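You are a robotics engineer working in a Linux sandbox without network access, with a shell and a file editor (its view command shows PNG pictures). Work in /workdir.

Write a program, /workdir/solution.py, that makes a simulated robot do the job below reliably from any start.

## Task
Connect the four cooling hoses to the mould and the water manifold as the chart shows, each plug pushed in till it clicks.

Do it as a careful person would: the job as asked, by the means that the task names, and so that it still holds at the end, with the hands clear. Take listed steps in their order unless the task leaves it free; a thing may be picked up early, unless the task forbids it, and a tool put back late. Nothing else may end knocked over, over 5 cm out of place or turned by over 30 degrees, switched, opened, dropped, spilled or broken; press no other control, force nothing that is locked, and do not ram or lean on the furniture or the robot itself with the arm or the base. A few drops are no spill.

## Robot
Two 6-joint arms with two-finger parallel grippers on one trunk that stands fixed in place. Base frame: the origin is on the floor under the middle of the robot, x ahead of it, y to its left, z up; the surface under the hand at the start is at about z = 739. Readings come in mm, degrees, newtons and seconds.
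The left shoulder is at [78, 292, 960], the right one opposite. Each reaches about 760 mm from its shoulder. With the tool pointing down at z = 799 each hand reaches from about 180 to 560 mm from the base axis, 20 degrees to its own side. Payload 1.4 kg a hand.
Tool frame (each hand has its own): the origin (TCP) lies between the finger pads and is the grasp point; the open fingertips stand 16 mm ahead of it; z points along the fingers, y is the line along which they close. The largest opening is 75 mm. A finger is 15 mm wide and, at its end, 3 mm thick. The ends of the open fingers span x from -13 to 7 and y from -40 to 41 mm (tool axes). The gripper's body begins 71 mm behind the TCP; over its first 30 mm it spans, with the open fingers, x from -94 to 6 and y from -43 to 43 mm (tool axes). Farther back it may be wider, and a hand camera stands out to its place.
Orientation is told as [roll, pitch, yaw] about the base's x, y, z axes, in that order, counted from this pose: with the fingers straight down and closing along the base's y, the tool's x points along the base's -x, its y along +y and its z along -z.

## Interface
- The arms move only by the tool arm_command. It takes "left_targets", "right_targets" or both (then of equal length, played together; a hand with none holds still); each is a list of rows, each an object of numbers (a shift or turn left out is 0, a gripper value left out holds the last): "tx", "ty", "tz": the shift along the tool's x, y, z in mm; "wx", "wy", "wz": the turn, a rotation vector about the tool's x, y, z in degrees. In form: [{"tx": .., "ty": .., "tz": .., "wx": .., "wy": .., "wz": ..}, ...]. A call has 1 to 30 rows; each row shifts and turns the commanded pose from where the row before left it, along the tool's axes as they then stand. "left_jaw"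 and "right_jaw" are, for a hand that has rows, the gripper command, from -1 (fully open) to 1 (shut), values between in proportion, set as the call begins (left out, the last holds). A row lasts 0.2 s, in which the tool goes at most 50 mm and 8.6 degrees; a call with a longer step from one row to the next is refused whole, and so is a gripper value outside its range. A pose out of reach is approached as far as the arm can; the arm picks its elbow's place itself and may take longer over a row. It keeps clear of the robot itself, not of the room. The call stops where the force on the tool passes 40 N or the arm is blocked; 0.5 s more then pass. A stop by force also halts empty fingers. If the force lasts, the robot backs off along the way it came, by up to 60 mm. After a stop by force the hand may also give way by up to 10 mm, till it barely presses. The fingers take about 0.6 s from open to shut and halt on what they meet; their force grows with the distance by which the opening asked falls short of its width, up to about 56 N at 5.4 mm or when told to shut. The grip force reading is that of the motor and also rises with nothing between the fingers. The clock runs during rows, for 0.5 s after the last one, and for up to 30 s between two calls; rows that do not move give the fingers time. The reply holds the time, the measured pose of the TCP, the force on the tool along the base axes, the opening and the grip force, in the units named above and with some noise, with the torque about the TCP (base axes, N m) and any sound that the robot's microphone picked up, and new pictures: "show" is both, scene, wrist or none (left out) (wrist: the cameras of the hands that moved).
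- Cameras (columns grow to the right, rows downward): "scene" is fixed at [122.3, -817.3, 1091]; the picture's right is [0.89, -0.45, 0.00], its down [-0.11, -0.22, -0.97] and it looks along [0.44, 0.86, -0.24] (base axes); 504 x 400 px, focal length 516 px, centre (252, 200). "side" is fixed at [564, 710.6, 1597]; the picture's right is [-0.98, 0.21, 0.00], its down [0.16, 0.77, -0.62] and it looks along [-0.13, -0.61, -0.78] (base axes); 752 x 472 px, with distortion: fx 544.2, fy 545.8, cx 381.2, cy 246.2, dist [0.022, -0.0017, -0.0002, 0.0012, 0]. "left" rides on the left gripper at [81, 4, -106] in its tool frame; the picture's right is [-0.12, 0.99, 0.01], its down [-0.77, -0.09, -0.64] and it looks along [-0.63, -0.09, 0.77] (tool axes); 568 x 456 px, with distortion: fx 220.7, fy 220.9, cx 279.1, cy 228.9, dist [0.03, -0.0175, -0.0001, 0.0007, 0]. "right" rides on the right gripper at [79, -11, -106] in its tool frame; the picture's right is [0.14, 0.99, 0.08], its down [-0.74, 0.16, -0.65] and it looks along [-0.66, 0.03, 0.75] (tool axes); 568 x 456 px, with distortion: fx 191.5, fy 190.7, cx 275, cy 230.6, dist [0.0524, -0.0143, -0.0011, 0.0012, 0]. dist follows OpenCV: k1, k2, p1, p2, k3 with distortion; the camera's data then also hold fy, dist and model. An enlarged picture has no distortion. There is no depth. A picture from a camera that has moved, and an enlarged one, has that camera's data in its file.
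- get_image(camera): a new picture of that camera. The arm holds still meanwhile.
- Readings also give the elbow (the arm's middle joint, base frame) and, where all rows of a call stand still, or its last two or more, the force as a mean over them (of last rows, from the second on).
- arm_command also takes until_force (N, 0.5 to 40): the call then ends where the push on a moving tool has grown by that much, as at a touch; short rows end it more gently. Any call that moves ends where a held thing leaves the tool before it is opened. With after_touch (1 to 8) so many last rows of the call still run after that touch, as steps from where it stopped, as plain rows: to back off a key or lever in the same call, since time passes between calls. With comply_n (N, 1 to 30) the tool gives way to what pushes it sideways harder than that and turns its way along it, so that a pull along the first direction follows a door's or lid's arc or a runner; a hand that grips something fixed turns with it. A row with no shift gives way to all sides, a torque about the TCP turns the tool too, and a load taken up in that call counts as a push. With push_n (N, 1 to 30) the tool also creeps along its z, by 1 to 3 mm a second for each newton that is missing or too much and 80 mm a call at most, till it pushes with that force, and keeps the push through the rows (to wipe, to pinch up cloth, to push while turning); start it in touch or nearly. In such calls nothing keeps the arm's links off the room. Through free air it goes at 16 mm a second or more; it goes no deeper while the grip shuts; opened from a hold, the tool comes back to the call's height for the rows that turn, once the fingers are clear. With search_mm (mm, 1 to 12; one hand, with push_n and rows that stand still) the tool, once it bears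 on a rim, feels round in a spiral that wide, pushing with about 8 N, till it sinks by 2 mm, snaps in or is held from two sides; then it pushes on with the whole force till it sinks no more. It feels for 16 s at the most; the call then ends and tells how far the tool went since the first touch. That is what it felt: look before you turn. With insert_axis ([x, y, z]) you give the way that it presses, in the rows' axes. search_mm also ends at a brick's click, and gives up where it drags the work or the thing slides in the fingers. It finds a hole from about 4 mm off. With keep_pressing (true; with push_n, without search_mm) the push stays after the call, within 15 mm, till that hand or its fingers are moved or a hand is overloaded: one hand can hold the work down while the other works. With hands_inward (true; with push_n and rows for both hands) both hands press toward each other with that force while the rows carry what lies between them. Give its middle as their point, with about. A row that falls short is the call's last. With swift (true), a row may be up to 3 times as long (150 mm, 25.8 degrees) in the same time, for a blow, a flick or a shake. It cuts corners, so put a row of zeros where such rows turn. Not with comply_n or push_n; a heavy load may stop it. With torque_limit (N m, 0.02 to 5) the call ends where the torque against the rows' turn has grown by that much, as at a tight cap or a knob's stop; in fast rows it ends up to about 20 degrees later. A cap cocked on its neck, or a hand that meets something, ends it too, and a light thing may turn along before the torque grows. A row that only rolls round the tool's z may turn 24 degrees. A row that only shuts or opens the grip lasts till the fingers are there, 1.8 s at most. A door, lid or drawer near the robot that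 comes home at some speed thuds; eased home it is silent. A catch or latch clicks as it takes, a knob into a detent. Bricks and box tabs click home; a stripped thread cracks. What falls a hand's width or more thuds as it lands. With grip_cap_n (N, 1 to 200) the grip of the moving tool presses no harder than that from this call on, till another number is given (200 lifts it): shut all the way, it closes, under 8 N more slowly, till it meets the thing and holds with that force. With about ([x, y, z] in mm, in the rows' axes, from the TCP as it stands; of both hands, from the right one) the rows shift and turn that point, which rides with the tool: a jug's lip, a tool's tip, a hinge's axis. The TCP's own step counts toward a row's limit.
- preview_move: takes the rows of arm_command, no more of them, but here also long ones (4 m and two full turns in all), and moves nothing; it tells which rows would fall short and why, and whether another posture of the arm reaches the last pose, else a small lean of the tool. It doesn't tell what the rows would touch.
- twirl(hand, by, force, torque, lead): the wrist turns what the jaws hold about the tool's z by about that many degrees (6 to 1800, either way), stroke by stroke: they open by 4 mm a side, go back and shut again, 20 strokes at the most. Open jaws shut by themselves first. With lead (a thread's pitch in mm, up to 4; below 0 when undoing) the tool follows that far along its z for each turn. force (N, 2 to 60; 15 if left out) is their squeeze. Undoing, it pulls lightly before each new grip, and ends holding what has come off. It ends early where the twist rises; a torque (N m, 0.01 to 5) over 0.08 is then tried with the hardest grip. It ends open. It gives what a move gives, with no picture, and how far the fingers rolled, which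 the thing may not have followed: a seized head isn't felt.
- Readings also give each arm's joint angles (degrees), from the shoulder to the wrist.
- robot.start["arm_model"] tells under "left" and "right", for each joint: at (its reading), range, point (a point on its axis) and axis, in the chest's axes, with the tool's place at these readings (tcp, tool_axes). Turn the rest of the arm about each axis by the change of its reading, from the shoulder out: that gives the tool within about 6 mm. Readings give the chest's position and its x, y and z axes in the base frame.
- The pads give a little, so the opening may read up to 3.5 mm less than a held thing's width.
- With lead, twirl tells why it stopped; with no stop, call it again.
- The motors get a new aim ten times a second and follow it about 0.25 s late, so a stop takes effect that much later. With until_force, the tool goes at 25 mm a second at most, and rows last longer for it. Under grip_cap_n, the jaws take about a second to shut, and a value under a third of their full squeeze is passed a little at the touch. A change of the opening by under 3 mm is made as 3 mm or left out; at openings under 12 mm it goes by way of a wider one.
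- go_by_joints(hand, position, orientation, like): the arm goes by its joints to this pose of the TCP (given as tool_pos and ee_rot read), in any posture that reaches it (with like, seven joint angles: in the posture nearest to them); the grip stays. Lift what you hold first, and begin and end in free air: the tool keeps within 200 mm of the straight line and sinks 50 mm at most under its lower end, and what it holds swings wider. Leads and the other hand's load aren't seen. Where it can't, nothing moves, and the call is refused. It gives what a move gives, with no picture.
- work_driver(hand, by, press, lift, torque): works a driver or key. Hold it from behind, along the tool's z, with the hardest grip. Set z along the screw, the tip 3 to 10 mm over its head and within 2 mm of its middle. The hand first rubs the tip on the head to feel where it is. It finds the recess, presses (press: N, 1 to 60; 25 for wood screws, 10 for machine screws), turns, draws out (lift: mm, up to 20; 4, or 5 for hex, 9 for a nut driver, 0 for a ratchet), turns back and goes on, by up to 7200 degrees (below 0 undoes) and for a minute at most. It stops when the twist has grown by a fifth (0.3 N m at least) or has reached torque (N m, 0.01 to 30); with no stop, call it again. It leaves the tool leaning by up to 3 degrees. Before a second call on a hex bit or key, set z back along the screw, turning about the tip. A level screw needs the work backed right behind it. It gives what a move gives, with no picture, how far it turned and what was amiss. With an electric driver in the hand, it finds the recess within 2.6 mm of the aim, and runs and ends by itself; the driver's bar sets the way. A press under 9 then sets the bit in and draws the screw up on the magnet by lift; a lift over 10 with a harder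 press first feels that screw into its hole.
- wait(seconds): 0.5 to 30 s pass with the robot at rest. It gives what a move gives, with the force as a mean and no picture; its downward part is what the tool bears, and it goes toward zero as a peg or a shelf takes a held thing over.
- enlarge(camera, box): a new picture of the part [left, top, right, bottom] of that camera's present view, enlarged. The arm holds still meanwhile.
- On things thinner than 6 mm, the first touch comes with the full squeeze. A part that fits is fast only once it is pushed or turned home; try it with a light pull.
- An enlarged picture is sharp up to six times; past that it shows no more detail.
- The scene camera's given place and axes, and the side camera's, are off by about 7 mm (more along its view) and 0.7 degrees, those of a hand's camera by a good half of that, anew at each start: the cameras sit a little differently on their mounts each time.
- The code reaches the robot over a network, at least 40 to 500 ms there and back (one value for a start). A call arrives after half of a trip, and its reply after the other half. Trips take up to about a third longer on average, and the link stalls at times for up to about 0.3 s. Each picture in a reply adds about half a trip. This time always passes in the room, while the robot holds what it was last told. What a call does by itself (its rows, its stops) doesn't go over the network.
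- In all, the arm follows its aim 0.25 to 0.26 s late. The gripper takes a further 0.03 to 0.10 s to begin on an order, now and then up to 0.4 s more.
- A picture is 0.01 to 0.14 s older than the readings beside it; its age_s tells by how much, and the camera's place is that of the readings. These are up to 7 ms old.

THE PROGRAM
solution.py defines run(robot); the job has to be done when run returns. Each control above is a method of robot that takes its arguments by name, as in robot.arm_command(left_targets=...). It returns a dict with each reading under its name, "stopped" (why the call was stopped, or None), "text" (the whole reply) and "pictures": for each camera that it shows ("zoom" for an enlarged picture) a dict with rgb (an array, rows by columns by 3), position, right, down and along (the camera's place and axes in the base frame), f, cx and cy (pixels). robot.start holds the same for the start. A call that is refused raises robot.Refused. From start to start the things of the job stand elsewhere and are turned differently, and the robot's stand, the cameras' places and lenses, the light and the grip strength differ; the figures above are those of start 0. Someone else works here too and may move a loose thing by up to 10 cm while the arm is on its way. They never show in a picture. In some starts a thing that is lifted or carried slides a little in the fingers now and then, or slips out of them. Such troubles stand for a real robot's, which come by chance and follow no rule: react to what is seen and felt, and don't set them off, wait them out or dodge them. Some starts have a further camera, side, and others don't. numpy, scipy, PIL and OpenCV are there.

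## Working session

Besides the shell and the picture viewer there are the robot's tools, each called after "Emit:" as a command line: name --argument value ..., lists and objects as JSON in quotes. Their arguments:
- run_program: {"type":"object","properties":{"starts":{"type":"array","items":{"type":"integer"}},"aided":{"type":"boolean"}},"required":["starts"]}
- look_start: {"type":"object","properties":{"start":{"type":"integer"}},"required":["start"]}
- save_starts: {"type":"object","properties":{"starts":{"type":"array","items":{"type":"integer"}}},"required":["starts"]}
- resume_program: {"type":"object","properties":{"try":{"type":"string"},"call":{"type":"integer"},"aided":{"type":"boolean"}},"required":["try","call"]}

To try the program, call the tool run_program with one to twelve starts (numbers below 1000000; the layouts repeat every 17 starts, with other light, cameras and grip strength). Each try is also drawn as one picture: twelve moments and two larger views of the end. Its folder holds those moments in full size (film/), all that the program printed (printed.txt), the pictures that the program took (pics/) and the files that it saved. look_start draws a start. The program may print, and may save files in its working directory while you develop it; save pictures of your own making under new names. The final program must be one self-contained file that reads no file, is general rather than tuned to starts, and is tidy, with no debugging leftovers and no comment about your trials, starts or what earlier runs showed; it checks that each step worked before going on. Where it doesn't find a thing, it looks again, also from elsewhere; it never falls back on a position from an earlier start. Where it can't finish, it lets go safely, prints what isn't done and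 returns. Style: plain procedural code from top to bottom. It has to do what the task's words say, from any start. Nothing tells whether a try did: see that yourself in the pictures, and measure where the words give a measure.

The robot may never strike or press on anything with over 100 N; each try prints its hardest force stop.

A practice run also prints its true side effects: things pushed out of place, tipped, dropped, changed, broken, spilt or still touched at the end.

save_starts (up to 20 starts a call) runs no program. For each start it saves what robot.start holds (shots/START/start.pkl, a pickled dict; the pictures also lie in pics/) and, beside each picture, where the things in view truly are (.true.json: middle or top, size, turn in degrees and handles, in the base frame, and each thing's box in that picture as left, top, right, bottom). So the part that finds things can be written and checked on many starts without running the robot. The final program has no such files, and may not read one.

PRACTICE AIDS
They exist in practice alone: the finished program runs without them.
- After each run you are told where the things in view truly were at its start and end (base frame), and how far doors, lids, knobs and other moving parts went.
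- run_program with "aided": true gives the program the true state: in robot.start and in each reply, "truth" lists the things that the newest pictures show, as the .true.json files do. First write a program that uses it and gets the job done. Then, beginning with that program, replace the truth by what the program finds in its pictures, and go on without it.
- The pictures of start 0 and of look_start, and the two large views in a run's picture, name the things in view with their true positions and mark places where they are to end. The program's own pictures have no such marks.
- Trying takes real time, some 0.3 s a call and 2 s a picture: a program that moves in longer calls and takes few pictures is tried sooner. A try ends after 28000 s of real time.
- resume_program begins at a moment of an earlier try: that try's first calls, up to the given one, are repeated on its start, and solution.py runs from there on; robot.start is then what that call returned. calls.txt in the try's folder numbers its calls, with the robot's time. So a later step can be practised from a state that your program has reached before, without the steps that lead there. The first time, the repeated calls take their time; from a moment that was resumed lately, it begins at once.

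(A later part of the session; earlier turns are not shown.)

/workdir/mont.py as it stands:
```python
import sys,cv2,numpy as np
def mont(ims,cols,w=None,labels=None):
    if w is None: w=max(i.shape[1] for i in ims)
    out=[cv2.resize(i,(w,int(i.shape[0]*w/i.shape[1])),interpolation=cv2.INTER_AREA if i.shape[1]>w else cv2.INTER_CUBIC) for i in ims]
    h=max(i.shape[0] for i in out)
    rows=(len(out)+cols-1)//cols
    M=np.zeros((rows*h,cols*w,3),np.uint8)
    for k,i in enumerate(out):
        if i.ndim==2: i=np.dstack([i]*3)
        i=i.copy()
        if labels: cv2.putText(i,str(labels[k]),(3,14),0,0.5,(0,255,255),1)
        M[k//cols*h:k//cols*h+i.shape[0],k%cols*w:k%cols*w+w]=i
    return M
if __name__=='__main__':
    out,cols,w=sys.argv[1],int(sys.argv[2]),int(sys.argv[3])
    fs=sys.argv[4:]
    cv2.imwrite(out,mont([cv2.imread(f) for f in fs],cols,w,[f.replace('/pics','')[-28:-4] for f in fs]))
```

View /workdir/view/a.png

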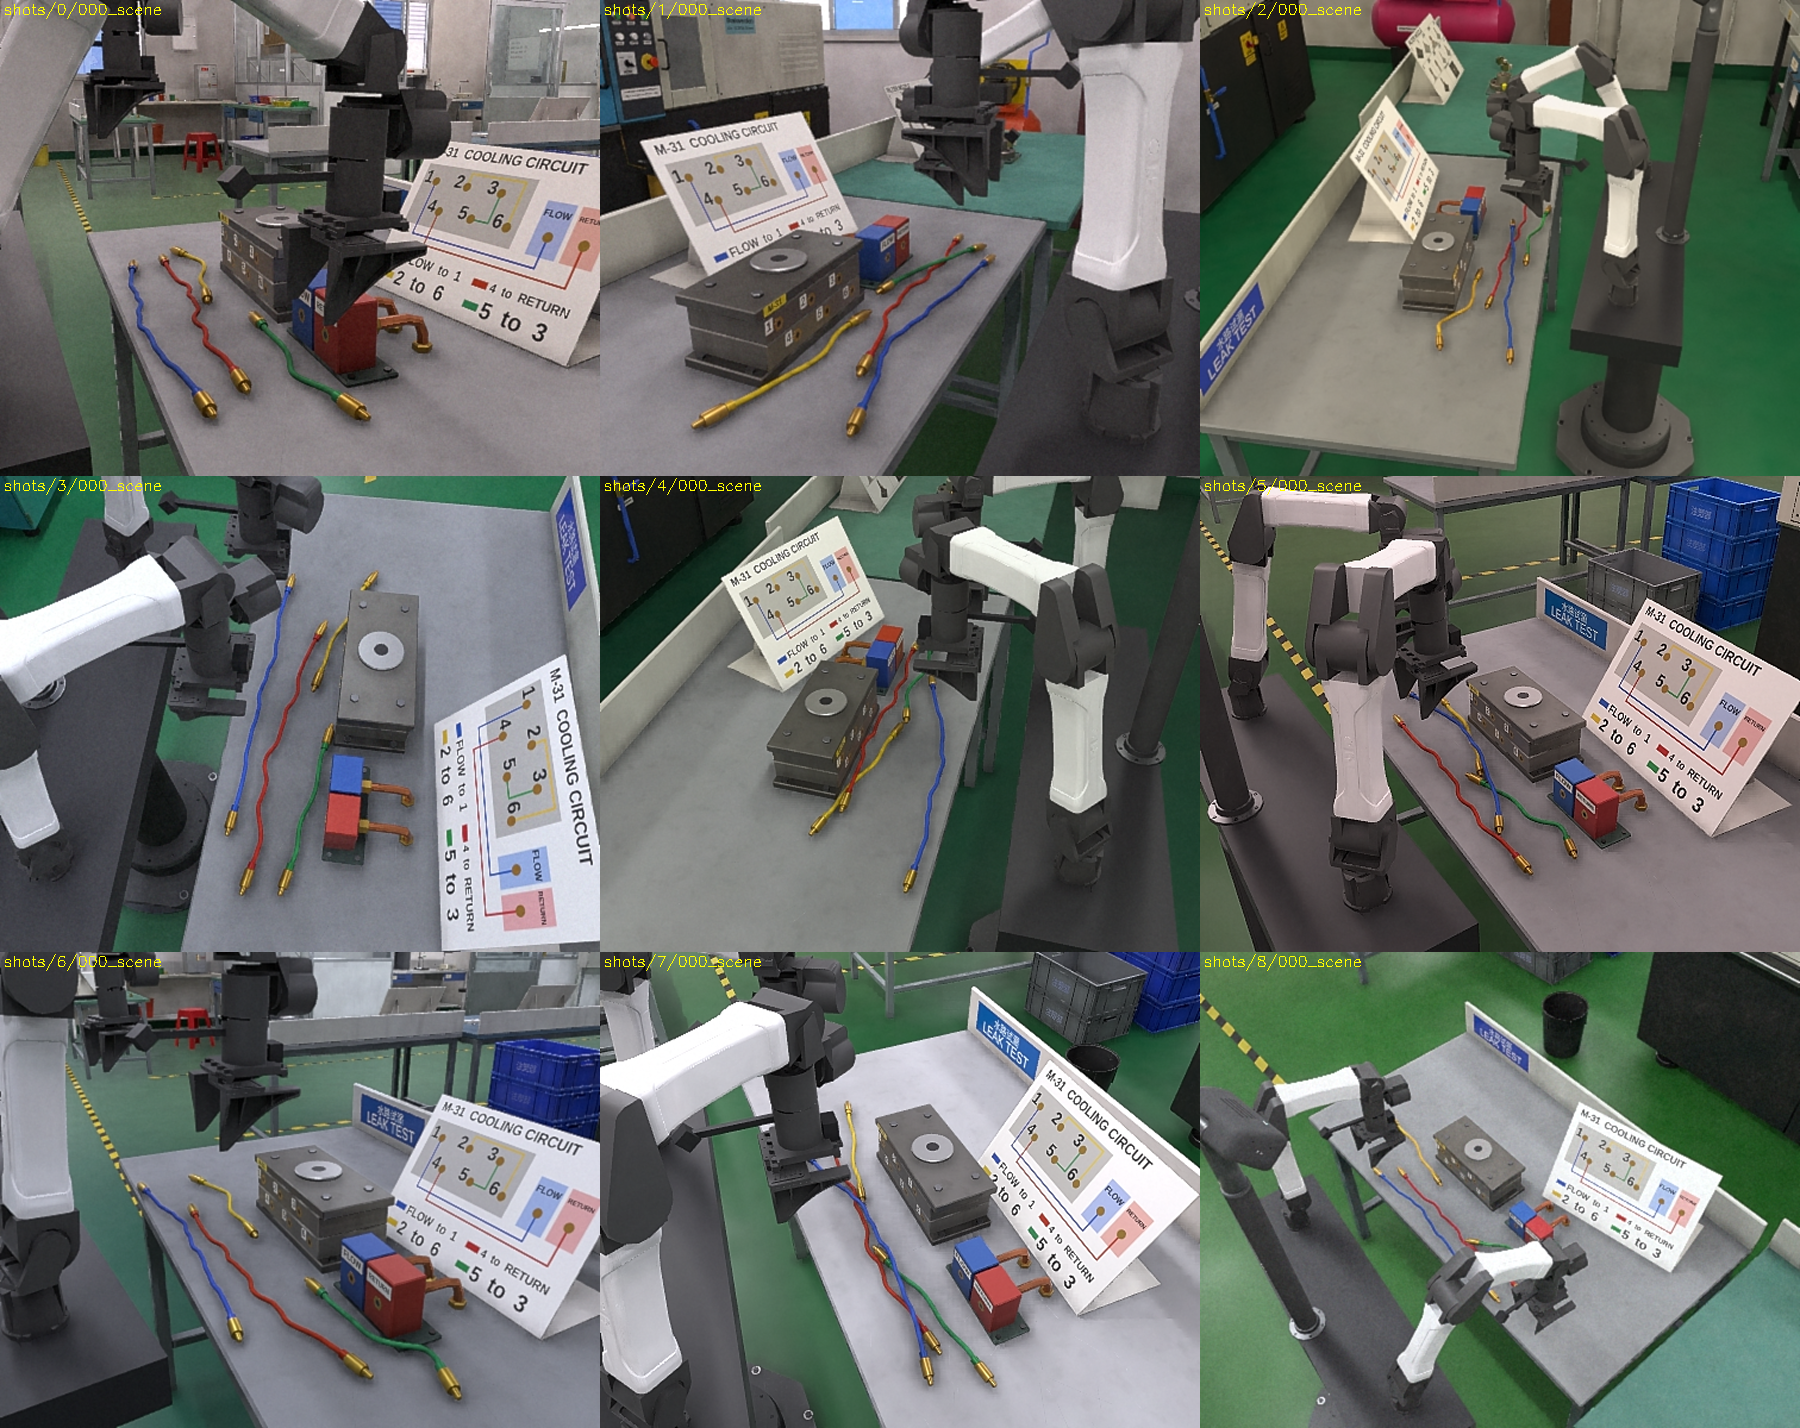

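View /workdir/view/b.png

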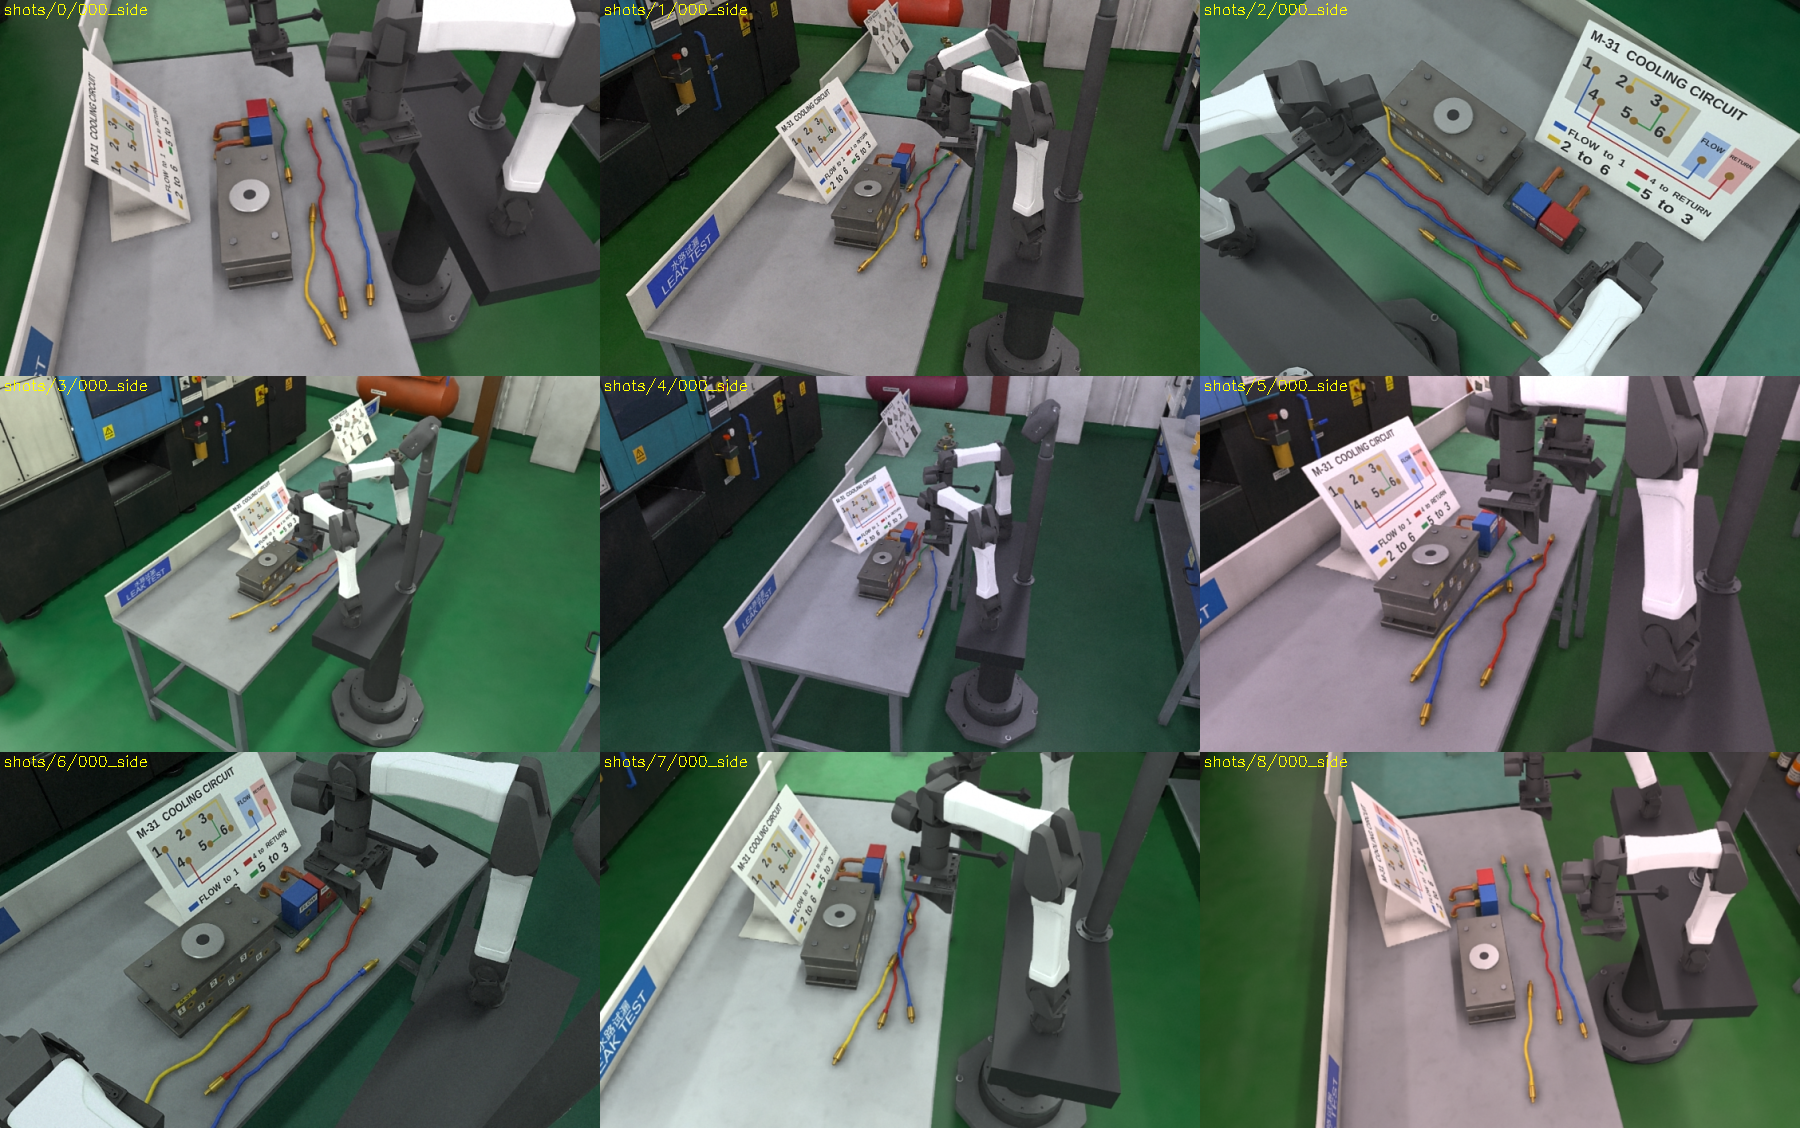

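```bash
cd /workdir; python3 mont.py view/a.png 4 504 shots/{9,10,11,12,13,14,15,16,17,18,19}/pics/000_scene.png
python3 - <<'E'
import pickle,json,numpy as np,glob
for i in range(20):
    T={}
    for f in glob.glob(f'shots/{i}/pics/*true.json'):
        for t in json.load(open(f))['things']:
            T[(t['name'],tuple(t['centre']))]=t
    print(i,' | '.join(f"{t['name'][0]} {int(t['centre'][0])},{int(t['centre'][1])},{int(t['centre'][2])} {t['yaw']:.0f}" for k,t in sorted(T.items()) if 'plug' in t['name']), {tuple(t['size']) for t in T.values() if 'size' in t}, {t['name'] for t in T.values() if 'hose' not in t['name']})
E
```

```text
0 b 307,-226,748 -180 | b 349,340,748 -16 | g 450,-303,748 7 | g 456,-22,748 177 | r 363,-192,748 167 | r 412,356,748 -4 | y 421,112,748 -14 | y 455,404,748 -164 {(19.0, 19.0, 58.0)} set()
1 b 339,-275,755 -9 | b 348,286,755 -170 | g 379,-332,756 -31 | g 476,-70,755 172 | r 395,173,755 23 | r 436,-371,755 3 | y 466,51,755 -11 | y 513,348,755 163 {(18.0, 18.0, 56.0), (431.0, 197.0, 272.0)} {'cooling chart'}
2 b 299,440,751 13 | b 421,-115,752 -148 | g 331,-221,751 177 | g 342,57,751 6 | r 397,263,751 -1 | r 408,-286,751 178 | y 454,153,751 -1 | y 475,436,751 -159 {(445.0, 204.0, 281.0), (18.0, 18.0, 56.0)} {'cooling chart'}
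3 b 308,-183,741 -4 | b 370,384,741 -9 | g 414,-279,741 -16 | g 474,-2,741 168 | r 348,-283,741 -11 | r 446,254,741 -20 | y 445,125,741 165 | y 554,408,741 -30 {(19.0, 19.0, 57.0)} set()
4 b 318,302,754 -4 | b 390,-255,754 -163 | g 420,-399,754 5 | g 421,-121,754 18 | r 459,-391,754 9 | r 477,157,755 -82 | y 428,-68,754 -13 | y 507,223,754 162 {(18.0, 18.0, 55.0)} set()
5 b 367,-171,742 -36 | b 450,372,742 -169 | g 403,-31,742 92 | g 438,-297,742 -22 | r 344,-283,742 7 | r 371,263,742 6 | y 430,-3,742 154 | y 503,286,742 -5 {(18.0, 18.0, 54.0)} set()
6 b 303,-297,752 -12 | b 359,267,752 11 | g 458,-266,752 -179 | g 479,-533,752 -36 | r 401,-448,752 -179 | r 406,100,752 -10 | y 464,-42,752 172 | y 479,251,752 19 {(19.0, 19.0, 57.0)} set()
7 b 354,271,755 18 | b 423,-282,756 180 | g 425,-48,755 18 | g 505,-317,755 -165 | r 416,303,755 0 | r 448,-240,755 17 | y 433,118,755 -9 | y 486,414,755 169 {(18.0, 18.0, 54.0)} set()
8 b 352,423,741 36 | b 407,-140,741 14 | g 458,37,741 45 | g 551,-212,741 -172 | r 413,380,741 4 | r 475,-164,741 17 | y 489,291,741 176 | y 501,591,741 2 {(18.0, 18.0, 54.0)} set()
9 b 314,-368,745 -24 | b 327,178,745 -160 | g 440,-311,745 178 | g 466,-28,745 -6 | r 395,-307,745 167 | r 484,236,746 16 | y 450,36,745 -17 | y 512,335,745 175 {(19.0, 19.0, 58.0)} set()
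10 b 360,-67,751 -2 | b 363,504,751 -2 | g 518,-22,751 -171 | g 619,-276,751 39 | r 449,364,751 -13 | r 492,-172,751 -159 | y 486,116,751 -10 | y 525,419,751 176 {(19.0, 19.0, 58.0)} set()
11 b 347,369,754 -1 | b 368,-198,754 2 | g 491,-184,754 -174 | g 494,80,754 -32 | r 391,251,755 -144 | r 436,-293,754 1 | y 398,133,754 -3 | y 439,434,754 174 {(18.0, 18.0, 56.0), (423.0, 194.0, 268.0)} {'cooling chart'}
12 b 357,-205,746 57 | b 404,362,746 -3 | g 475,-110,745 -15 | g 478,-343,749 -115 | r 342,207,746 -132 | r 394,-316,745 -16 | y 470,99,745 174 | y 532,381,745 -11 {(18.0, 18.0, 56.0)} set()
13 b 291,353,747 3 | b 295,-213,747 5 | g 339,-41,747 26 | g 413,-301,747 -167 | r 354,-191,748 -119 | r 431,335,747 -172 | y 359,300,747 87 | y 377,0,747 16 {(18.0, 18.0, 54.0)} set()
14 b 327,-137,752 0 | b 346,430,752 7 | g 429,-33,752 -165 | g 492,-308,752 17 | r 358,-236,752 6 | r 397,310,752 -2 | y 416,390,752 13 | y 454,92,752 -173 {(18.0, 18.0, 55.0)} set()
15 b 270,400,748 133 | b 328,-154,745 17 | g 425,-207,745 -5 | g 446,76,745 179 | r 377,-258,745 -19 | r 411,277,745 173 | y 425,454,745 23 | y 456,186,745 12 {(19.0, 19.0, 57.0)} set()
16 b 373,327,757 1 | b 389,-232,758 -146 | g 390,-64,757 17 | g 432,-338,757 -180 | r 271,-283,757 -20 | r 330,250,757 16 | y 418,88,757 172 | y 494,375,757 -2 {(18.0, 18.0, 55.0)} set()
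17 b 307,-226,748 -180 | b 349,340,748 -16 | g 450,-303,748 7 | g 456,-22,748 177 | r 363,-192,748 167 | r 412,356,748 -4 | y 421,112,748 -14 | y 455,404,748 -164 {(19.0, 19.0, 58.0)} set()
18 b 339,-275,755 -9 | b 348,286,755 -170 | g 379,-332,756 -31 | g 476,-70,755 172 | r 395,173,755 23 | r 436,-371,755 3 | y 466,51,755 -11 | y 513,348,755 163 {(18.0, 18.0, 56.0), (431.0, 197.0, 272.0)} {'cooling chart'}
19 b 299,440,751 13 | b 421,-115,752 -148 | g 331,-221,751 177 | g 342,57,751 6 | r 397,263,751 -1 | r 408,-286,751 178 | y 454,153,751 -1 | y 475,436,751 -159 {(445.0, 204.0, 281.0), (18.0, 18.0, 56.0)} {'cooling chart'}
```

View /workdir/view/a.png

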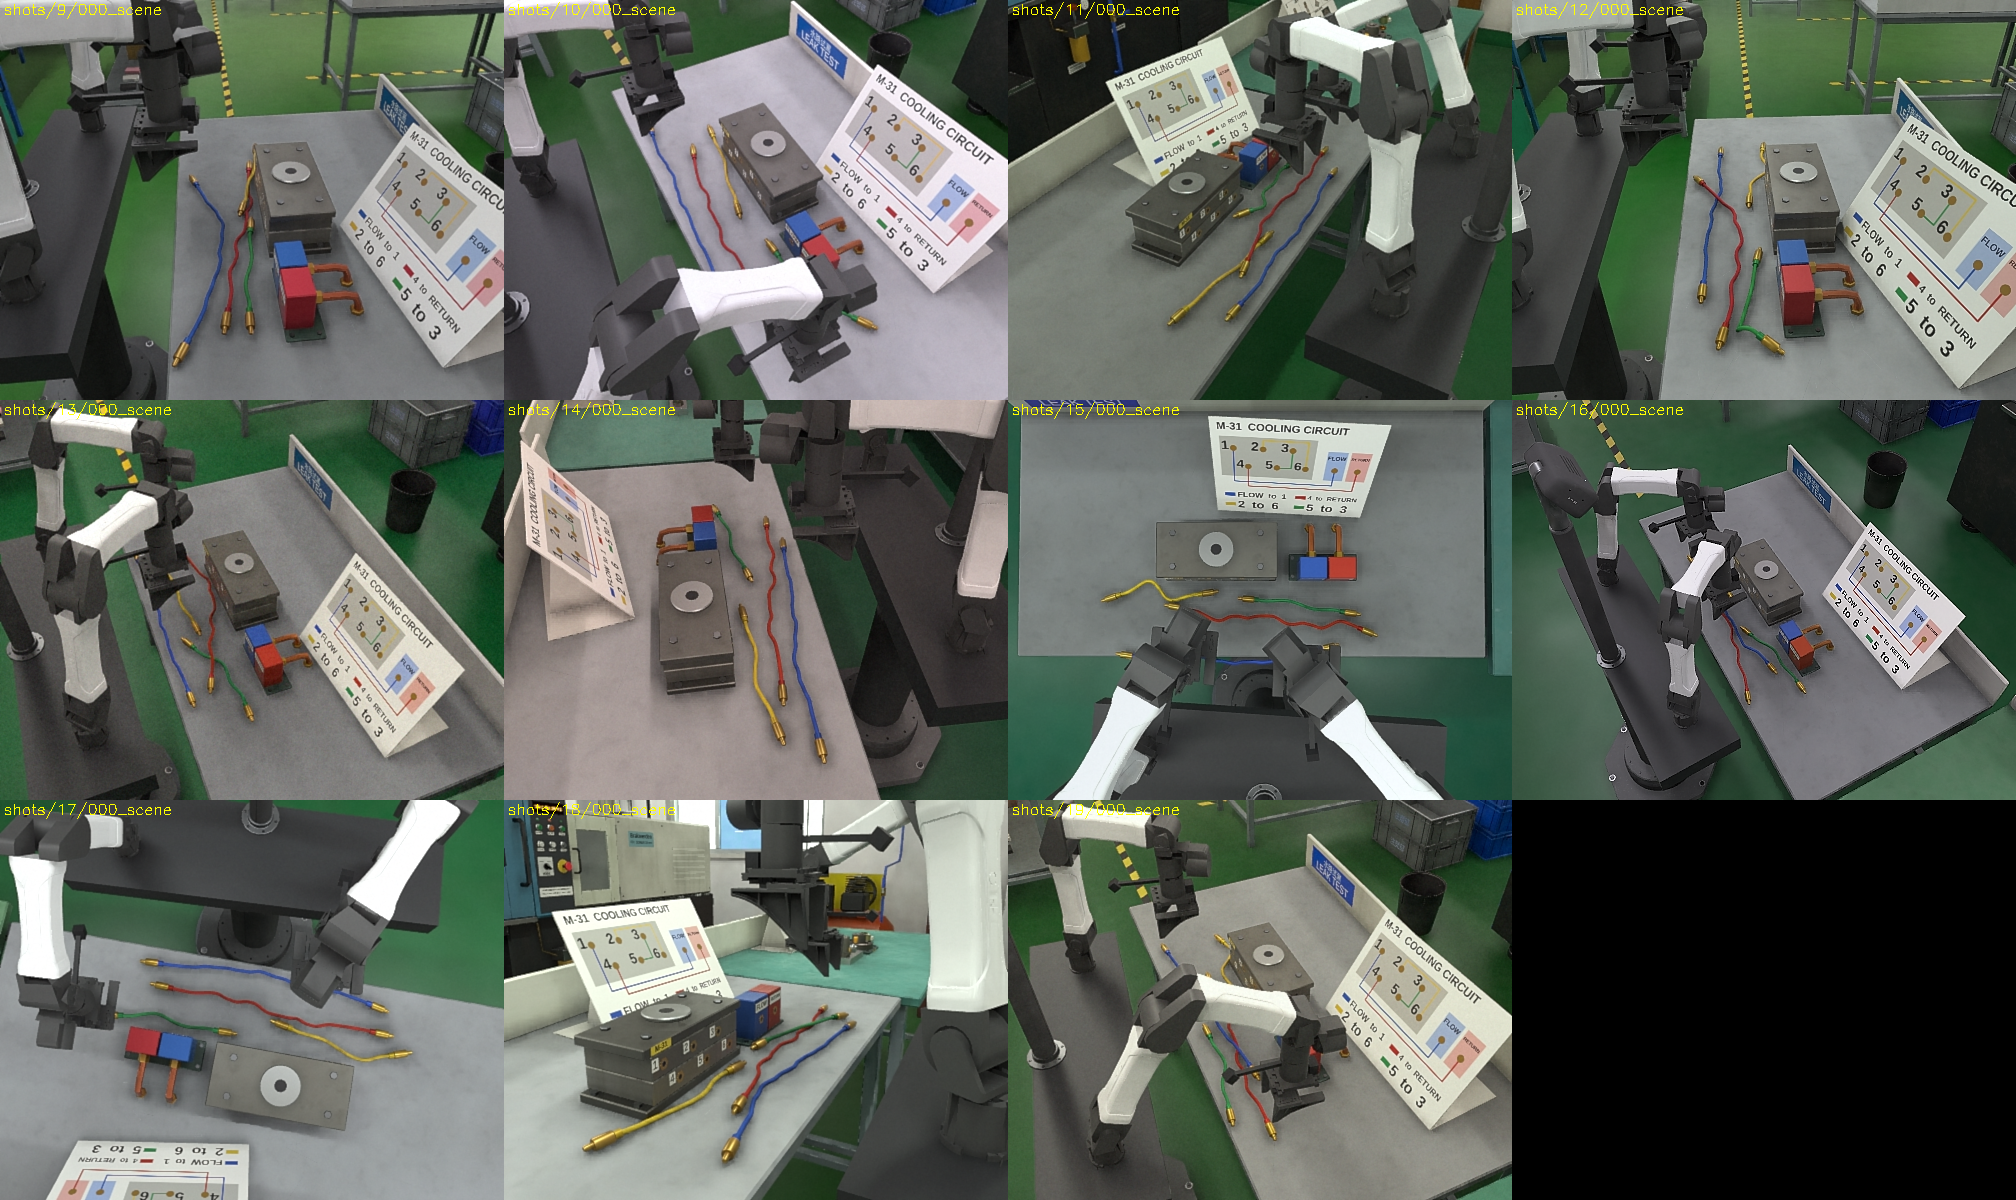

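```bash
cd /workdir; cat > solution.py <<'E'
import numpy as np, pickle, os, time, sys
from scipy.spatial.transform import Rotation as Rot
R0=np.diag([-1.,1,-1])
def rpy(r): return Rot.from_euler('xyz',r,degrees=True).as_matrix()@R0
def run(robot):
    print(os.getcwd(), os.listdir('.'), sys.version)
    log=[]
    cmd={h:(np.array(robot.start[h+'_tool_pos']),rpy(robot.start[h+'_ee_rot'])) for h in('left','right')}
    def move(h,p,r,**k):
        p0,Ra=cmd[h]; Rb=rpy(r); p=np.array(p,float)
        w=Rot.from_matrix(Ra.T@Rb).as_rotvec(degrees=True)
        n=int(max(1,np.ceil(np.linalg.norm(p-p0)/30),np.ceil(np.linalg.norm(w)/7)))
        rows=[];R=Ra
        for i in range(n):
            t=R.T@(p-p0)/n
            rows.append(dict(zip(('tx','ty','tz','wx','wy','wz'),map(float,[*t,*(w/n)]))))
            R=R@Rot.from_rotvec(w/n,degrees=True).as_matrix()
        o=robot.arm_command(**{h+'_targets':rows},**k)
        cmd[h]=(p,Rb)
        print('move',h,p,r,'->',o[h+'_tool_pos'],o[h+'_ee_rot'],o[h+'_contact_force'],o[h+'_width'],o['stopped'],o['time_s'])
        log.append(o)
        return o
    def zoom(c,b):
        t=time.time()
        o=robot.enlarge(camera=c,box=b); log.append(o)
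        z=o['pictures']['zoom']
        print(b,{k:(v if k!='rgb' else v.shape) for k,v in z.items()},time.time()-t)
        return o
    o=move('left',[380,150,900],[0,-30,0],show='wrist'); print(o['text']); print(o.keys())
    o=robot.wait(seconds=1); print(o['text'])
    o=zoom('left',[0,0,568,456]); print(o['text']); print(o.keys())
    zoom('left',[140,60,420,280])
    move('left',[400,150,830],[0,-30,0],show='both')
    zoom('left',[140,100,420,320])
    zoom('left',[230,180,330,260])
    move('left',[400,150,830],[0,-30,0],left_jaw=1)
    move('left',[400,150,830],[0,-30,0],show='wrist')
    zoom('left',[230,180,330,260])
    for d in ([2,0,0],[4,0,0],[6,0,0],[8,0,0],[8,2,0],[8,4,0],[8,6,0],[8,8,0],[8,6,0],[8,4,0],[8,2,0],[8,0,0],[8,0,2],[8,0,4],[8,0,6],[8,0,8],[8,0,10],[8,0,12],[8,0,10],[8,0,8],[8,0,6],[8,0,4],[8,0,2],[8,0,0]):
        move('left',np.array([400,150,830])+d,[0,-30,0])
    move('right',[380,-200,900],[0,-30,0],show='wrist')
    move('right',[380,-200,830],[0,-30,0],show='wrist')
    zoom('right',[140,100,420,320])
    move('right',[380,-120,850],[0,-40,80],show='both')
    zoom('right',[140,100,420,320])
    o=robot.preview_move(right_targets=[dict(tz=400)]); print(o)
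    pickle.dump(log,open('log.pkl','wb'))
E
```

```text
(no output)
```

Emit:
run_program --starts '[0]' --aided true

```text
start 0: the program ran to its end; ended at 33 s after 40 calls; force stops 0; side effects: none; picture: runs/002_start0/film.png
truly, at the start (base frame, mm): blue hose middle [311.0, 59.0, 744.0]; blue hose plug middle [349.0, 340.0, 748.0], turned -16.0 degrees; blue hose plug middle [307.0, -226.0, 748.0], turned -180.0 degrees; red hose middle [389.0, 82.0, 744.0]; red hose plug middle [412.0, 356.0, 748.0], turned -4.0 degrees; red hose plug middle [363.0, -192.0, 748.0], turned 167.0 degrees; yellow hose middle [457.0, 258.0, 745.0]; yellow hose plug middle [455.0, 404.0, 748.0], turned -164.0 degrees; yellow hose plug middle [421.0, 112.0, 748.0], turned -14.0 degrees; green hose middle [445.0, -163.0, 745.0]; green hose plug middle [456.0, -22.0, 748.0], turned 177.0 degrees; green hose plug middle [450.0, -303.0, 748.0], turned 7.0 degrees
truly, at the end (base frame, mm): blue hose middle [311.0, 59.0, 744.0]; blue hose plug middle [349.0, 340.0, 748.0], turned -16.0 degrees; blue hose plug middle [307.0, -226.0, 748.0], turned -180.0 degrees; red hose middle [389.0, 82.0, 744.0]; red hose plug middle [412.0, 356.0, 748.0], turned -4.0 degrees; red hose plug middle [363.0, -192.0, 748.0], turned 167.0 degrees; yellow hose middle [457.0, 258.0, 745.0]; yellow hose plug middle [455.0, 404.0, 748.0], turned -164.0 degrees; yellow hose plug middle [421.0, 112.0, 748.0], turned -14.0 degrees; green hose middle [445.0, -163.0, 745.0]; green hose plug middle [456.0, -22.0, 748.0], turned 177.0 degrees; green hose plug middle [450.0, -303.0, 748.0], turned 7.0 degrees; cooling chart middle [823.0, -122.0, 866.0], turned -84.0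 degrees
, -120.2, 850.6] [0.1, -40.0, 79.8] [-1.9, 0.2, -0.3] 75.0 None 32.2
[140, 100, 420, 320] {'position': array([ 368.6, -250.7,  881.3]), 'right': array([-0.9814,  0.1206, -0.1489]), 'down': array([-0.1269,  0.1729,  0.9767]), 'along': array([ 0.1436,  0.9776, -0.1543]), 'f': 397.8, 'cx': 274.8, 'cy': 267.2, 'age_s': 0.044, 'rgb': (453, 568, 3)} 0.8120834827423096
{'stopped': None, 'text': 'every row is in reach', 'every row is in reach': '', 'truth': [{'name': 'blue hose', 'centre': [311.0, 59.0, 744.0], 'corners': [[307.0, -199.0, 748.0], [342.0, 315.0, 748.0], [342.0, 315.0, 748.0], [307.0, -199.0, 748.0]], 'top_z': 748.0}, {'name': 'blue hose plug', 'centre': [349.0, 340.0, 748.0], 'size': [19.0, 19.0, 58.0], 'yaw': -16.0, 'tilt': 90, 'foot_top_z': [737.0, 759.0]}, {'name': 'blue hose plug', 'centre': [307.0, -226.0, 748.0], 'size': [19.0, 19.0, 58.0], 'yaw': -180.0, 'tilt': 90, 'foot_top_z': [737.0, 759.0]}, {'name': 'red hose', 'centre': [389.0, 82.0, 744.0], 'corners': [[410.0, 329.0, 748.0], [410.0, 329.0, 748.0], [365.0, -165.0, 748.0], [365.0, -165.0, 748.0]], 'top_z': 748.0}, {'name': 'red hose plug', 'centre': [412.0, 356.0, 748.0], 'size': [19.0, 19.0, 58.0], 'yaw': -4.0, 'tilt': 90, 'foot_top_z': [739.0, 758.0]}, {'name': 'red hose plug', 'centre': [363.0, -192.0, 748.0], 'size': [19.0, 19.0, 58.0], 'yaw': 167.0, 'tilt': 90, 'foot_top_z': [739.0, 758.0]}, {'name': 'yellow hose', 'centre': [457.0, 258.0, 745.0], 'corners': [[462.0, 378.0, 748.0], [462.0, 378.0, 748.0], [428.0, 138.0, 748.0], [428.0, 138.0, 748.0]], 'top_z': 748.0}, {'name': 'yellow hose plug', 'centre': [455.0, 404.0, 748.0], 'size': [19.0, 19.0, 58.0], 'yaw': -164.0, 'tilt': 90, 'foot_top_z': [739.0, 758.0]}, {'name': 'yellow hose plug', 'centre': [421.0, 112.0, 748.0], 'size': [19.0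, 19.0, 58.0], 'yaw': -14.0, 'tilt': 90, 'foot_top_z': [739.0, 758.0]}, {'name': 'green hose', 'centre': [445.0, -163.0, 745.0], 'corners': [[446.0, -276.0, 748.0], [454.0, -49.0, 748.0], [454.0, -49.0, 748.0], [446.0, -276.0, 748.0]], 'top_z': 748.0}, {'name': 'green hose plug', 'centre': [456.0, -22.0, 748.0], 'size': [19.0, 19.0, 58.0], 'yaw': 177.0, 'tilt': 90, 'foot_top_z': [738.0, 758.0]}, {'name': 'green hose plug', 'centre': [450.0, -303.0, 748.0], 'size': [19.0, 19.0, 58.0], 'yaw': 7.0, 'tilt': 90, 'foot_top_z': [738.0, 758.0]}, {'name': 'cooling chart', 'centre': [823.0, -122.0, 866.0], 'size': [402.0, 184.0, 254.0], 'yaw': -84.0, 'tilt': 0, 'foot_top_z': [739.0, 993.0]}], 'pictures': {}}
```

```bash
cd /workdir; ls runs/002_start0 runs/002_start0/*/; cut -c1-400 runs/002_start0/printed.txt; head -c 1500 runs/002_start0/calls.txt
```

```text
runs/002_start0:
calls.txt
film
film.png
log.pkl
pics
printed.txt
solution.py

runs/002_start0/film/:
00_0s.png
01_5s.png
02_5s.png
03_10s.png
04_16s.png
05_16s.png
06_22s.png
07_22s.png
08_28s.png
09_32s.png
10_32s.png
11_33s.png

runs/002_start0/pics/:
000_left.json
000_left.png
000_right.json
000_right.png
000_scene.json
000_scene.png
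000_side.json
000_side.png
001_left.json
001_left.png
003_zoom.json
003_zoom.png
004_zoom.json
004_zoom.png
005_left.json
005_left.png
005_scene.json
005_scene.png
006_zoom.json
006_zoom.png
007_zoom.json
007_zoom.png
009_left.json
009_left.png
010_zoom.json
010_zoom.png
038_right.json
038_right.png
040_right.json
040_right.png
041_zoom.json
041_zoom.png
042_right.json
042_right.png
042_scene.json
042_scene.png
043_zoom.json
043_zoom.png
/workdir/runs/002_start0 ['.link', 'solution.py', 'printed.txt', 'pics'] 3.13.15 (main, Aug  5 2026, 12:25:43) [GCC 15.3.0]
move left [380. 150. 900.] [0, -30, 0] -> [381.5, 149.6, 902.6] [-0.3, -30.1, 0.3] [0.6, 0.4, 0.3] 75.0 None 1.8
time_s: 1.8
left_tool_pos: [381.5, 149.6, 902.6]
left_ee_rot: [-0.3, -30.1, 0.3]
left_contact_force: [0.6, 0.4, 0.3]
left_ft_torque: [-0.02, 0.07, -0.01]
left_width: 75.0
left_finger_force: 0.0
left_joint angles: [28.4, 5.2, 0.0, 119.1, 28.6, 103.7, 25.3]
left_elbow: [99.0, 279.0, 1223.0]
right_tool_pos: [398.9, -300.8, 883.4]
right_ee_rot: [0.2, -0.1, -0.1]
right_contact_force: [-1.3, -0.6, 0.3]
right_ft_torque: [0.0, 0.0, 0.03]
right_width: 75.0
right_finger_force: 0.1
right_joint angles: [-0.2, 27.1, 0.0, 93.0, 59.8, 89.8, -0.1]
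right_elbow: [200.1, -300.9, 1195.0]
left joints allow a turn about the tool's z of: [150.0, -90.0]
chest position: [0.2, 0.1, 960.1]
chest axes: [[1.0, 0.0, 0.0], [0.0, 1.0, 0.0], [0.0, 0.0, 1.0]]
dict_keys(['stopped', 'text', 'time_s', 'left_tool_pos', 'left_ee_rot', 'left_contact_force', 'left_ft_torque', 'left_width', 'left_finger_force', 'left_joint angles', 'left_elbow', 'right_tool_pos', 'right_ee_rot', 'right_contact_force', 'right_ft_torque', 'right_width', 'right_finger_force', 'right_joint angles', 'right_elbow', "left joints allow a turn about the tool's z of", 'chest position', 
time_s: 3.4
left_tool_pos: [381.5, 149.7, 902.6]
left_ee_rot: [-0.3, -30.1, 0.3]
left_contact_force: [0.6, -0.1, 0.3]
left_mean force: [-0.03, 0.0, 0.44]
left_ft_torque: [-0.03, 0.02, 0.0]
left_width: 75.0
left_finger_force: 0.0
left_joint angles: [28.4, 5.2, 0.0, 119.1, 28.6, 103.6, 25.3]
left_elbow: [99.0, 279.0, 1223.0]
right_tool_pos: [398.9, -300.8, 883.4]
right_ee_rot: [0.2, -0.1, -0.1]
right_contact_force: [0.5, -0.3, 0.8]
right_mean force: [-0.08, -0.1, -0.01]
right_ft_torque: [0.05, 0.03, 0.04]
right_width: 75.0
right_finger_force: 0.0
right_joint angles: [-0.2, 27.1, 0.0, 93.0, 59.8, 89.8, -0.1]
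right_elbow: [200.1, -300.9, 1195.0]
chest position: [0.2, 0.1, 960.1]
chest axes: [[1.0, 0.0, 0.0], [0.0, 1.0, 0.0], [0.0, 0.0, 1.0]]
[0, 0, 568, 456] {'position': array([257.2, 153.9, 954. ]), 'right': array([0.1118, 0.9926, 0.0456]), 'down': array([ 0.342 , -0.0815,  0.9362]), 'along': array([ 0.933 , -0.0891, -0.3486]), 'f': 197.3, 'cx': 276.7, 'cy': 227.7, 'age_s': 0.017, 'rgb': (453, 568, 3)} 0.5559022426605225
0.89 times; it has an f, cx and cy of its own
dict_keys(['stopped', 'text', '0.89 times; it has an f, cx and cy of its own', 'truth', 'pictures'])
[140, 60, 420, 280] {'position': array([257.2, 153.9, 954. ]), 'right': array([0.1118, 0.9926, 0.0456]), 'down': array([ 0.342 , -0.0815,  0.9362]), 'along': array([ 0.933 , -0.0891, -0.3486]), 'f': 452.2, 'cx': 282.5, 'cy': 345.0, 'age_s': 0.037, 'rgb': (453, 568, 3)} 0.5134866237640381
move left [400. 150. 830.] [0, -30, 0] -> [401.0, 148.4, 833.4] [0.0, -30.4, 0.1] [-0.5, 0.4, 0.9] 75.0 None 4.8
[140, 100, 420, 320] {'position': array([276.2, 152.8, 884.4]), 'right': array([0.113 , 0.9923, 0.0509]), 'down': array([ 0.3377, -0.0865,  0.9373]), 'along': array([ 0.9345, -0.0887, -0.3448]), 'f': 451.8, 'cx': 282.5, 'cy': 264.5, 'age_s': 0.026, 'rgb': (453, 568, 3)} 0.6465611457824707
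[230, 180, 330, 260] {'position': array([276.2, 152.8, 884.4]), 'right': array([0.113 , 0.9923, 0.0509]), 'down': array([ 0.3377, -0.0865,  0.9373]), 'along': array([ 0.9345, -0.0887, -0.3448]), 'f': 1253.3, 'cx': 278.8, 'cy': 276.7, 'age_s': 0.023, 'rgb': (453, 568, 3)} 0.638176441192627
move left [400. 150. 830.] [0, -30, 0] -> [400.2, 148.7, 831.1] [0.1, -30.3, -0.1] [0.7, -0.8, 0.6] 0.0 None 6.4
move left [400. 150. 830.] [0, -30, 0] -> [400.2, 148.7, 831.1] [0.1, -30.3, -0.1] [0.3, -0.1, 0.2] 0.0 None 7.2
[230, 180, 330, 260] {'position': array([275.4, 153. , 882.1]), 'right': array([0.1146, 0.992 , 0.0524]), 'down': array([ 0.3393, -0.0887,  0.9365]), 'along': array([ 0.9337, -0.0895, -0.3468]), 'f': 1253.3, 'cx': 278.8, 'cy': 276.7, 'age_s': 0.033, 'rgb': (453, 568, 3)} 0.5911681652069092
move left [402. 150. 830.] [0, -30, 0] -> [400.7, 149.0, 831.3] [0.1, -30.3, -0.1] [-1.0, -0.7, 0.3] 0.0 None 8.1
move left [404. 150. 830.] [0, -30, 0] -> [402.7, 149.8, 831.6] [0.2, -30.4, -0.1] [-3.6, 1.2, 0.3] 0.0 None 8.9
move left [406. 150. 830.] [0, -30, 0] -> [403.8, 150.3, 830.6] [0.2, -30.3, -0.1] [-1.6, 0.4, 0.1] 0.0 None 9.7
move left [408. 150. 830.] [0, -30, 0] -> [406.4, 149.9, 830.1] [0.2, -30.3, -0.1] [-3.8, 0.6, 0.4] 0.0 None 10.5
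move left [408. 152. 830.] [0, -30, 0] -> [407.1, 151.8, 830.4] [0.3, -30.2, -0.1] [-1.2, -0.7, -0.5] 0.0 None 11.3
move left [408. 154. 830.] [0, -30, 0] -> [407.2, 153.8, 830.3] [0.3, -30.2, -0.1] [0.2, -0.5, 0.4] 0.0 None 12.1
move left [408. 156. 830.] [0, -30, 0] -> [407.4, 155.7, 830.1] [0.3, -30.1, -0.1] [0.0, -1.1, -3.2] 0.0 None 12.8
move left [408. 158. 830.] [0, -30, 0] -> [407.2, 157.6, 829.2] [0.3, -30.1, -0.1] [1.0, -0.8, 0.4] 0.0 None 13.6
move left [408. 156. 830.] [0, -30, 0] -> [406.7, 156.8, 829.1] [0.3, -30.1, -0.2] [-0.7, 0.4, -0.7] 0.0 None 14.4
move left [408. 154. 830.] [0, -30, 0] -> [407.8, 155.4, 830.0] [0.2, -30.2, -0.2] [-1.1, 1.2, -0.1] 0.0 None 15.2
move left [408. 152. 830.] [0, -30, 0] -> [407.9, 151.8, 830.5] [0.0, -30.3, -0.2] [-1.1, 1.0, -0.9] 0.0 None 16.0
move left [408. 150. 830.] [0, -30, 0] -> [407.7, 150.0, 830.0] [-0.1, -30.3, -0.2] [-0.3, 1.2, 0.2] 0.0 None 16.8
move left [408. 150. 832.] [0, -30, 0] -> [407.6, 150.8, 830.5] [0.0, -30.1, -0.1] [-3.3, 1.8, 0.0] 0.0 None 17.6
move left [408. 150. 834.] [0, -30, 0] -> [406.9, 150.7, 830.9] [0.2, -29.9, -0.3] [1.5, -1.1, 0.0] 0.0 None 18.4
move left [408. 150. 836.] [0, -30, 0] -> [406.8, 150.8, 833.0] [0.2, -29.8, -0.3] [-1.4, 0.8, -0.6] 0.0 None 19.1
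move left [408. 150. 838.] [0, -30, 0] -> [407.2, 150.4, 835.2] [0.2, -29.9, -0.3] [-0.5, -0.5, -0.5] 0.0 None 19.9
move left [408. 150. 840.] [0, -30, 0] -> [407.0, 150.5, 838.3] [0.2, -29.9, -0.3] [0.6, -0.8, -0.6] 0.0 None 20.7
move left [408. 150. 842.] [0, -30, 0] -> [406.5, 151.1, 839.6] [0.2, -29.8, -0.3] [0.4, -0.1, -0.5] 0.0 None 21.5
move left [408. 150. 840.] [0, -30, 0] -> [406.9, 150.9, 839.5] [0.1, -29.9, -0.3] [-0.7, -0.2, 0.0] 0.0 None 22.3
move left [408. 150. 838.] [0, -30, 0] -> [407.8, 149.9, 839.4] [0.0, -30.2, -0.2] [0.9, -0.4, 1.2] 0.0 None 23.1
move left [408. 150. 836.] [0, -30, 0] -> [408.8, 149.6, 838.9] [-0.1, -30.4, -0.1] [-0.2, 0.0, 0.9] 0.0 None 23.9
move left [408. 150. 834.] [0, -30, 0] -> [409.4, 149.5, 837.0] [-0.1, -30.4, -0.1] [0.6, 0.3, 1.3] 0.0 None 24.6
move left [408. 150. 832.] [0, -30, 0] -> [408.6, 149.7, 834.5] [-0.1, -30.3, -0.1] [0.6, 1.1, 1.4] 0.0 None 25.4
move left [408. 150. 830.] [0, -30, 0] -> [408.1, 149.8, 832.5] [-0.1, -30.4, -0.1] [1.3, -0.2, 2.8] 0.0 None 26.2
move right [ 380. -200.  900.] [0, -30, 0] -> [379.1, -199.9, 899.5] [-0.1, -29.6, 0.5] [-1.8, -1.0, -1.3] 75.0 None 27.8
move right [ 380. -200.  830.] [0, -30, 0] -> [382.6, -199.7, 832.1] [0.1, -30.1, 0.2] [-0.8, -0.5, 1.5] 75.0 None 29.1
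[140, 100, 420, 320] {'position': array([ 259.3, -212.3,  884.8]), 'right': array([-0.0844,  0.9871, -0.1355]), 'down': array([0.3143, 0.1555, 0.9365]), 'along': array([ 0.9456,  0.0365, -0.3233]), 'f': 397.8, 'cx': 274.8, 'cy': 267.2, 'age_s': 0.029, 'rgb': (453, 568, 3)} 0.7099099159240723
move right [ 380. -120.  850.] [0, -40, 80] -> [379.9, -120.2, 850.6] [0.1, -40.0, 79.8] [-1.9, 0.2, -0.3] 75.0 None 32.2
[140, 100, 420, 320] {'position': array([ 368.6, -250.7,  881.3]), 'right': array([-0.9814,  0.1206, -0.1489]), 'down': array([-0.1269,  0.1729,  0.9767]), 'along': array([ 0.1436,  0.9776, -0.1543]), 'f': 397.8, 'cx': 274.8, 'cy': 267.2, 'age_s': 0.044, 'rgb': (453, 568, 3)} 0.8120834827423096
{'stopped': None, 'text': 'every row is in reach', 'every row is in reach': '', 'truth': [{'name': 'blue hose', 'centre': [311.0, 59.0, 744.0], 'corners': [[307.0, -199.0, 748.0], [342.0, 315.0, 748.0], [342.0, 315.0, 748.0], [307.0, -199.0, 748.0]], 'top_z': 748.0}, {'name': 'blue hose plug', 'centre': [349.0, 340.0, 748.0], 'size': [19.0, 19.0, 58.0], 'yaw': -16.0, 'tilt': 90, 'foot_top_z': [737
1 1.8 s arm_command
2 3.4 s wait
3 3.5 s enlarge
4 3.6 s enlarge
5 4.8 s arm_command
6 5.0 s enlarge
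7 5.1 s enlarge
8 6.4 s arm_command
9 7.2 s arm_command
10 7.3 s enlarge
11 8.1 s arm_command
12 8.9 s arm_command
13 9.7 s arm_command
14 10.5 s arm_command
15 11.3 s arm_command
16 12.1 s arm_command
17 12.8 s arm_command
18 13.6 s arm_command
19 14.4 s arm_command
20 15.2 s arm_command
21 16.0 s arm_command
22 16.8 s arm_command
23 17.6 s arm_command
24 18.4 s arm_command
25 19.1 s arm_command
26 19.9 s arm_command
27 20.7 s arm_command
28 21.5 s arm_command
29 22.3 s arm_command
30 23.1 s arm_command
31 23.9 s arm_command
32 24.6 s arm_command
33 25.4 s arm_command
34 26.2 s arm_command
35 27.8 s arm_command
36 29.1 s arm_command
37 29.2 s enlarge
38 32.2 s arm_command
39 32.4 s enlarge
40 32.5 s preview_move
```

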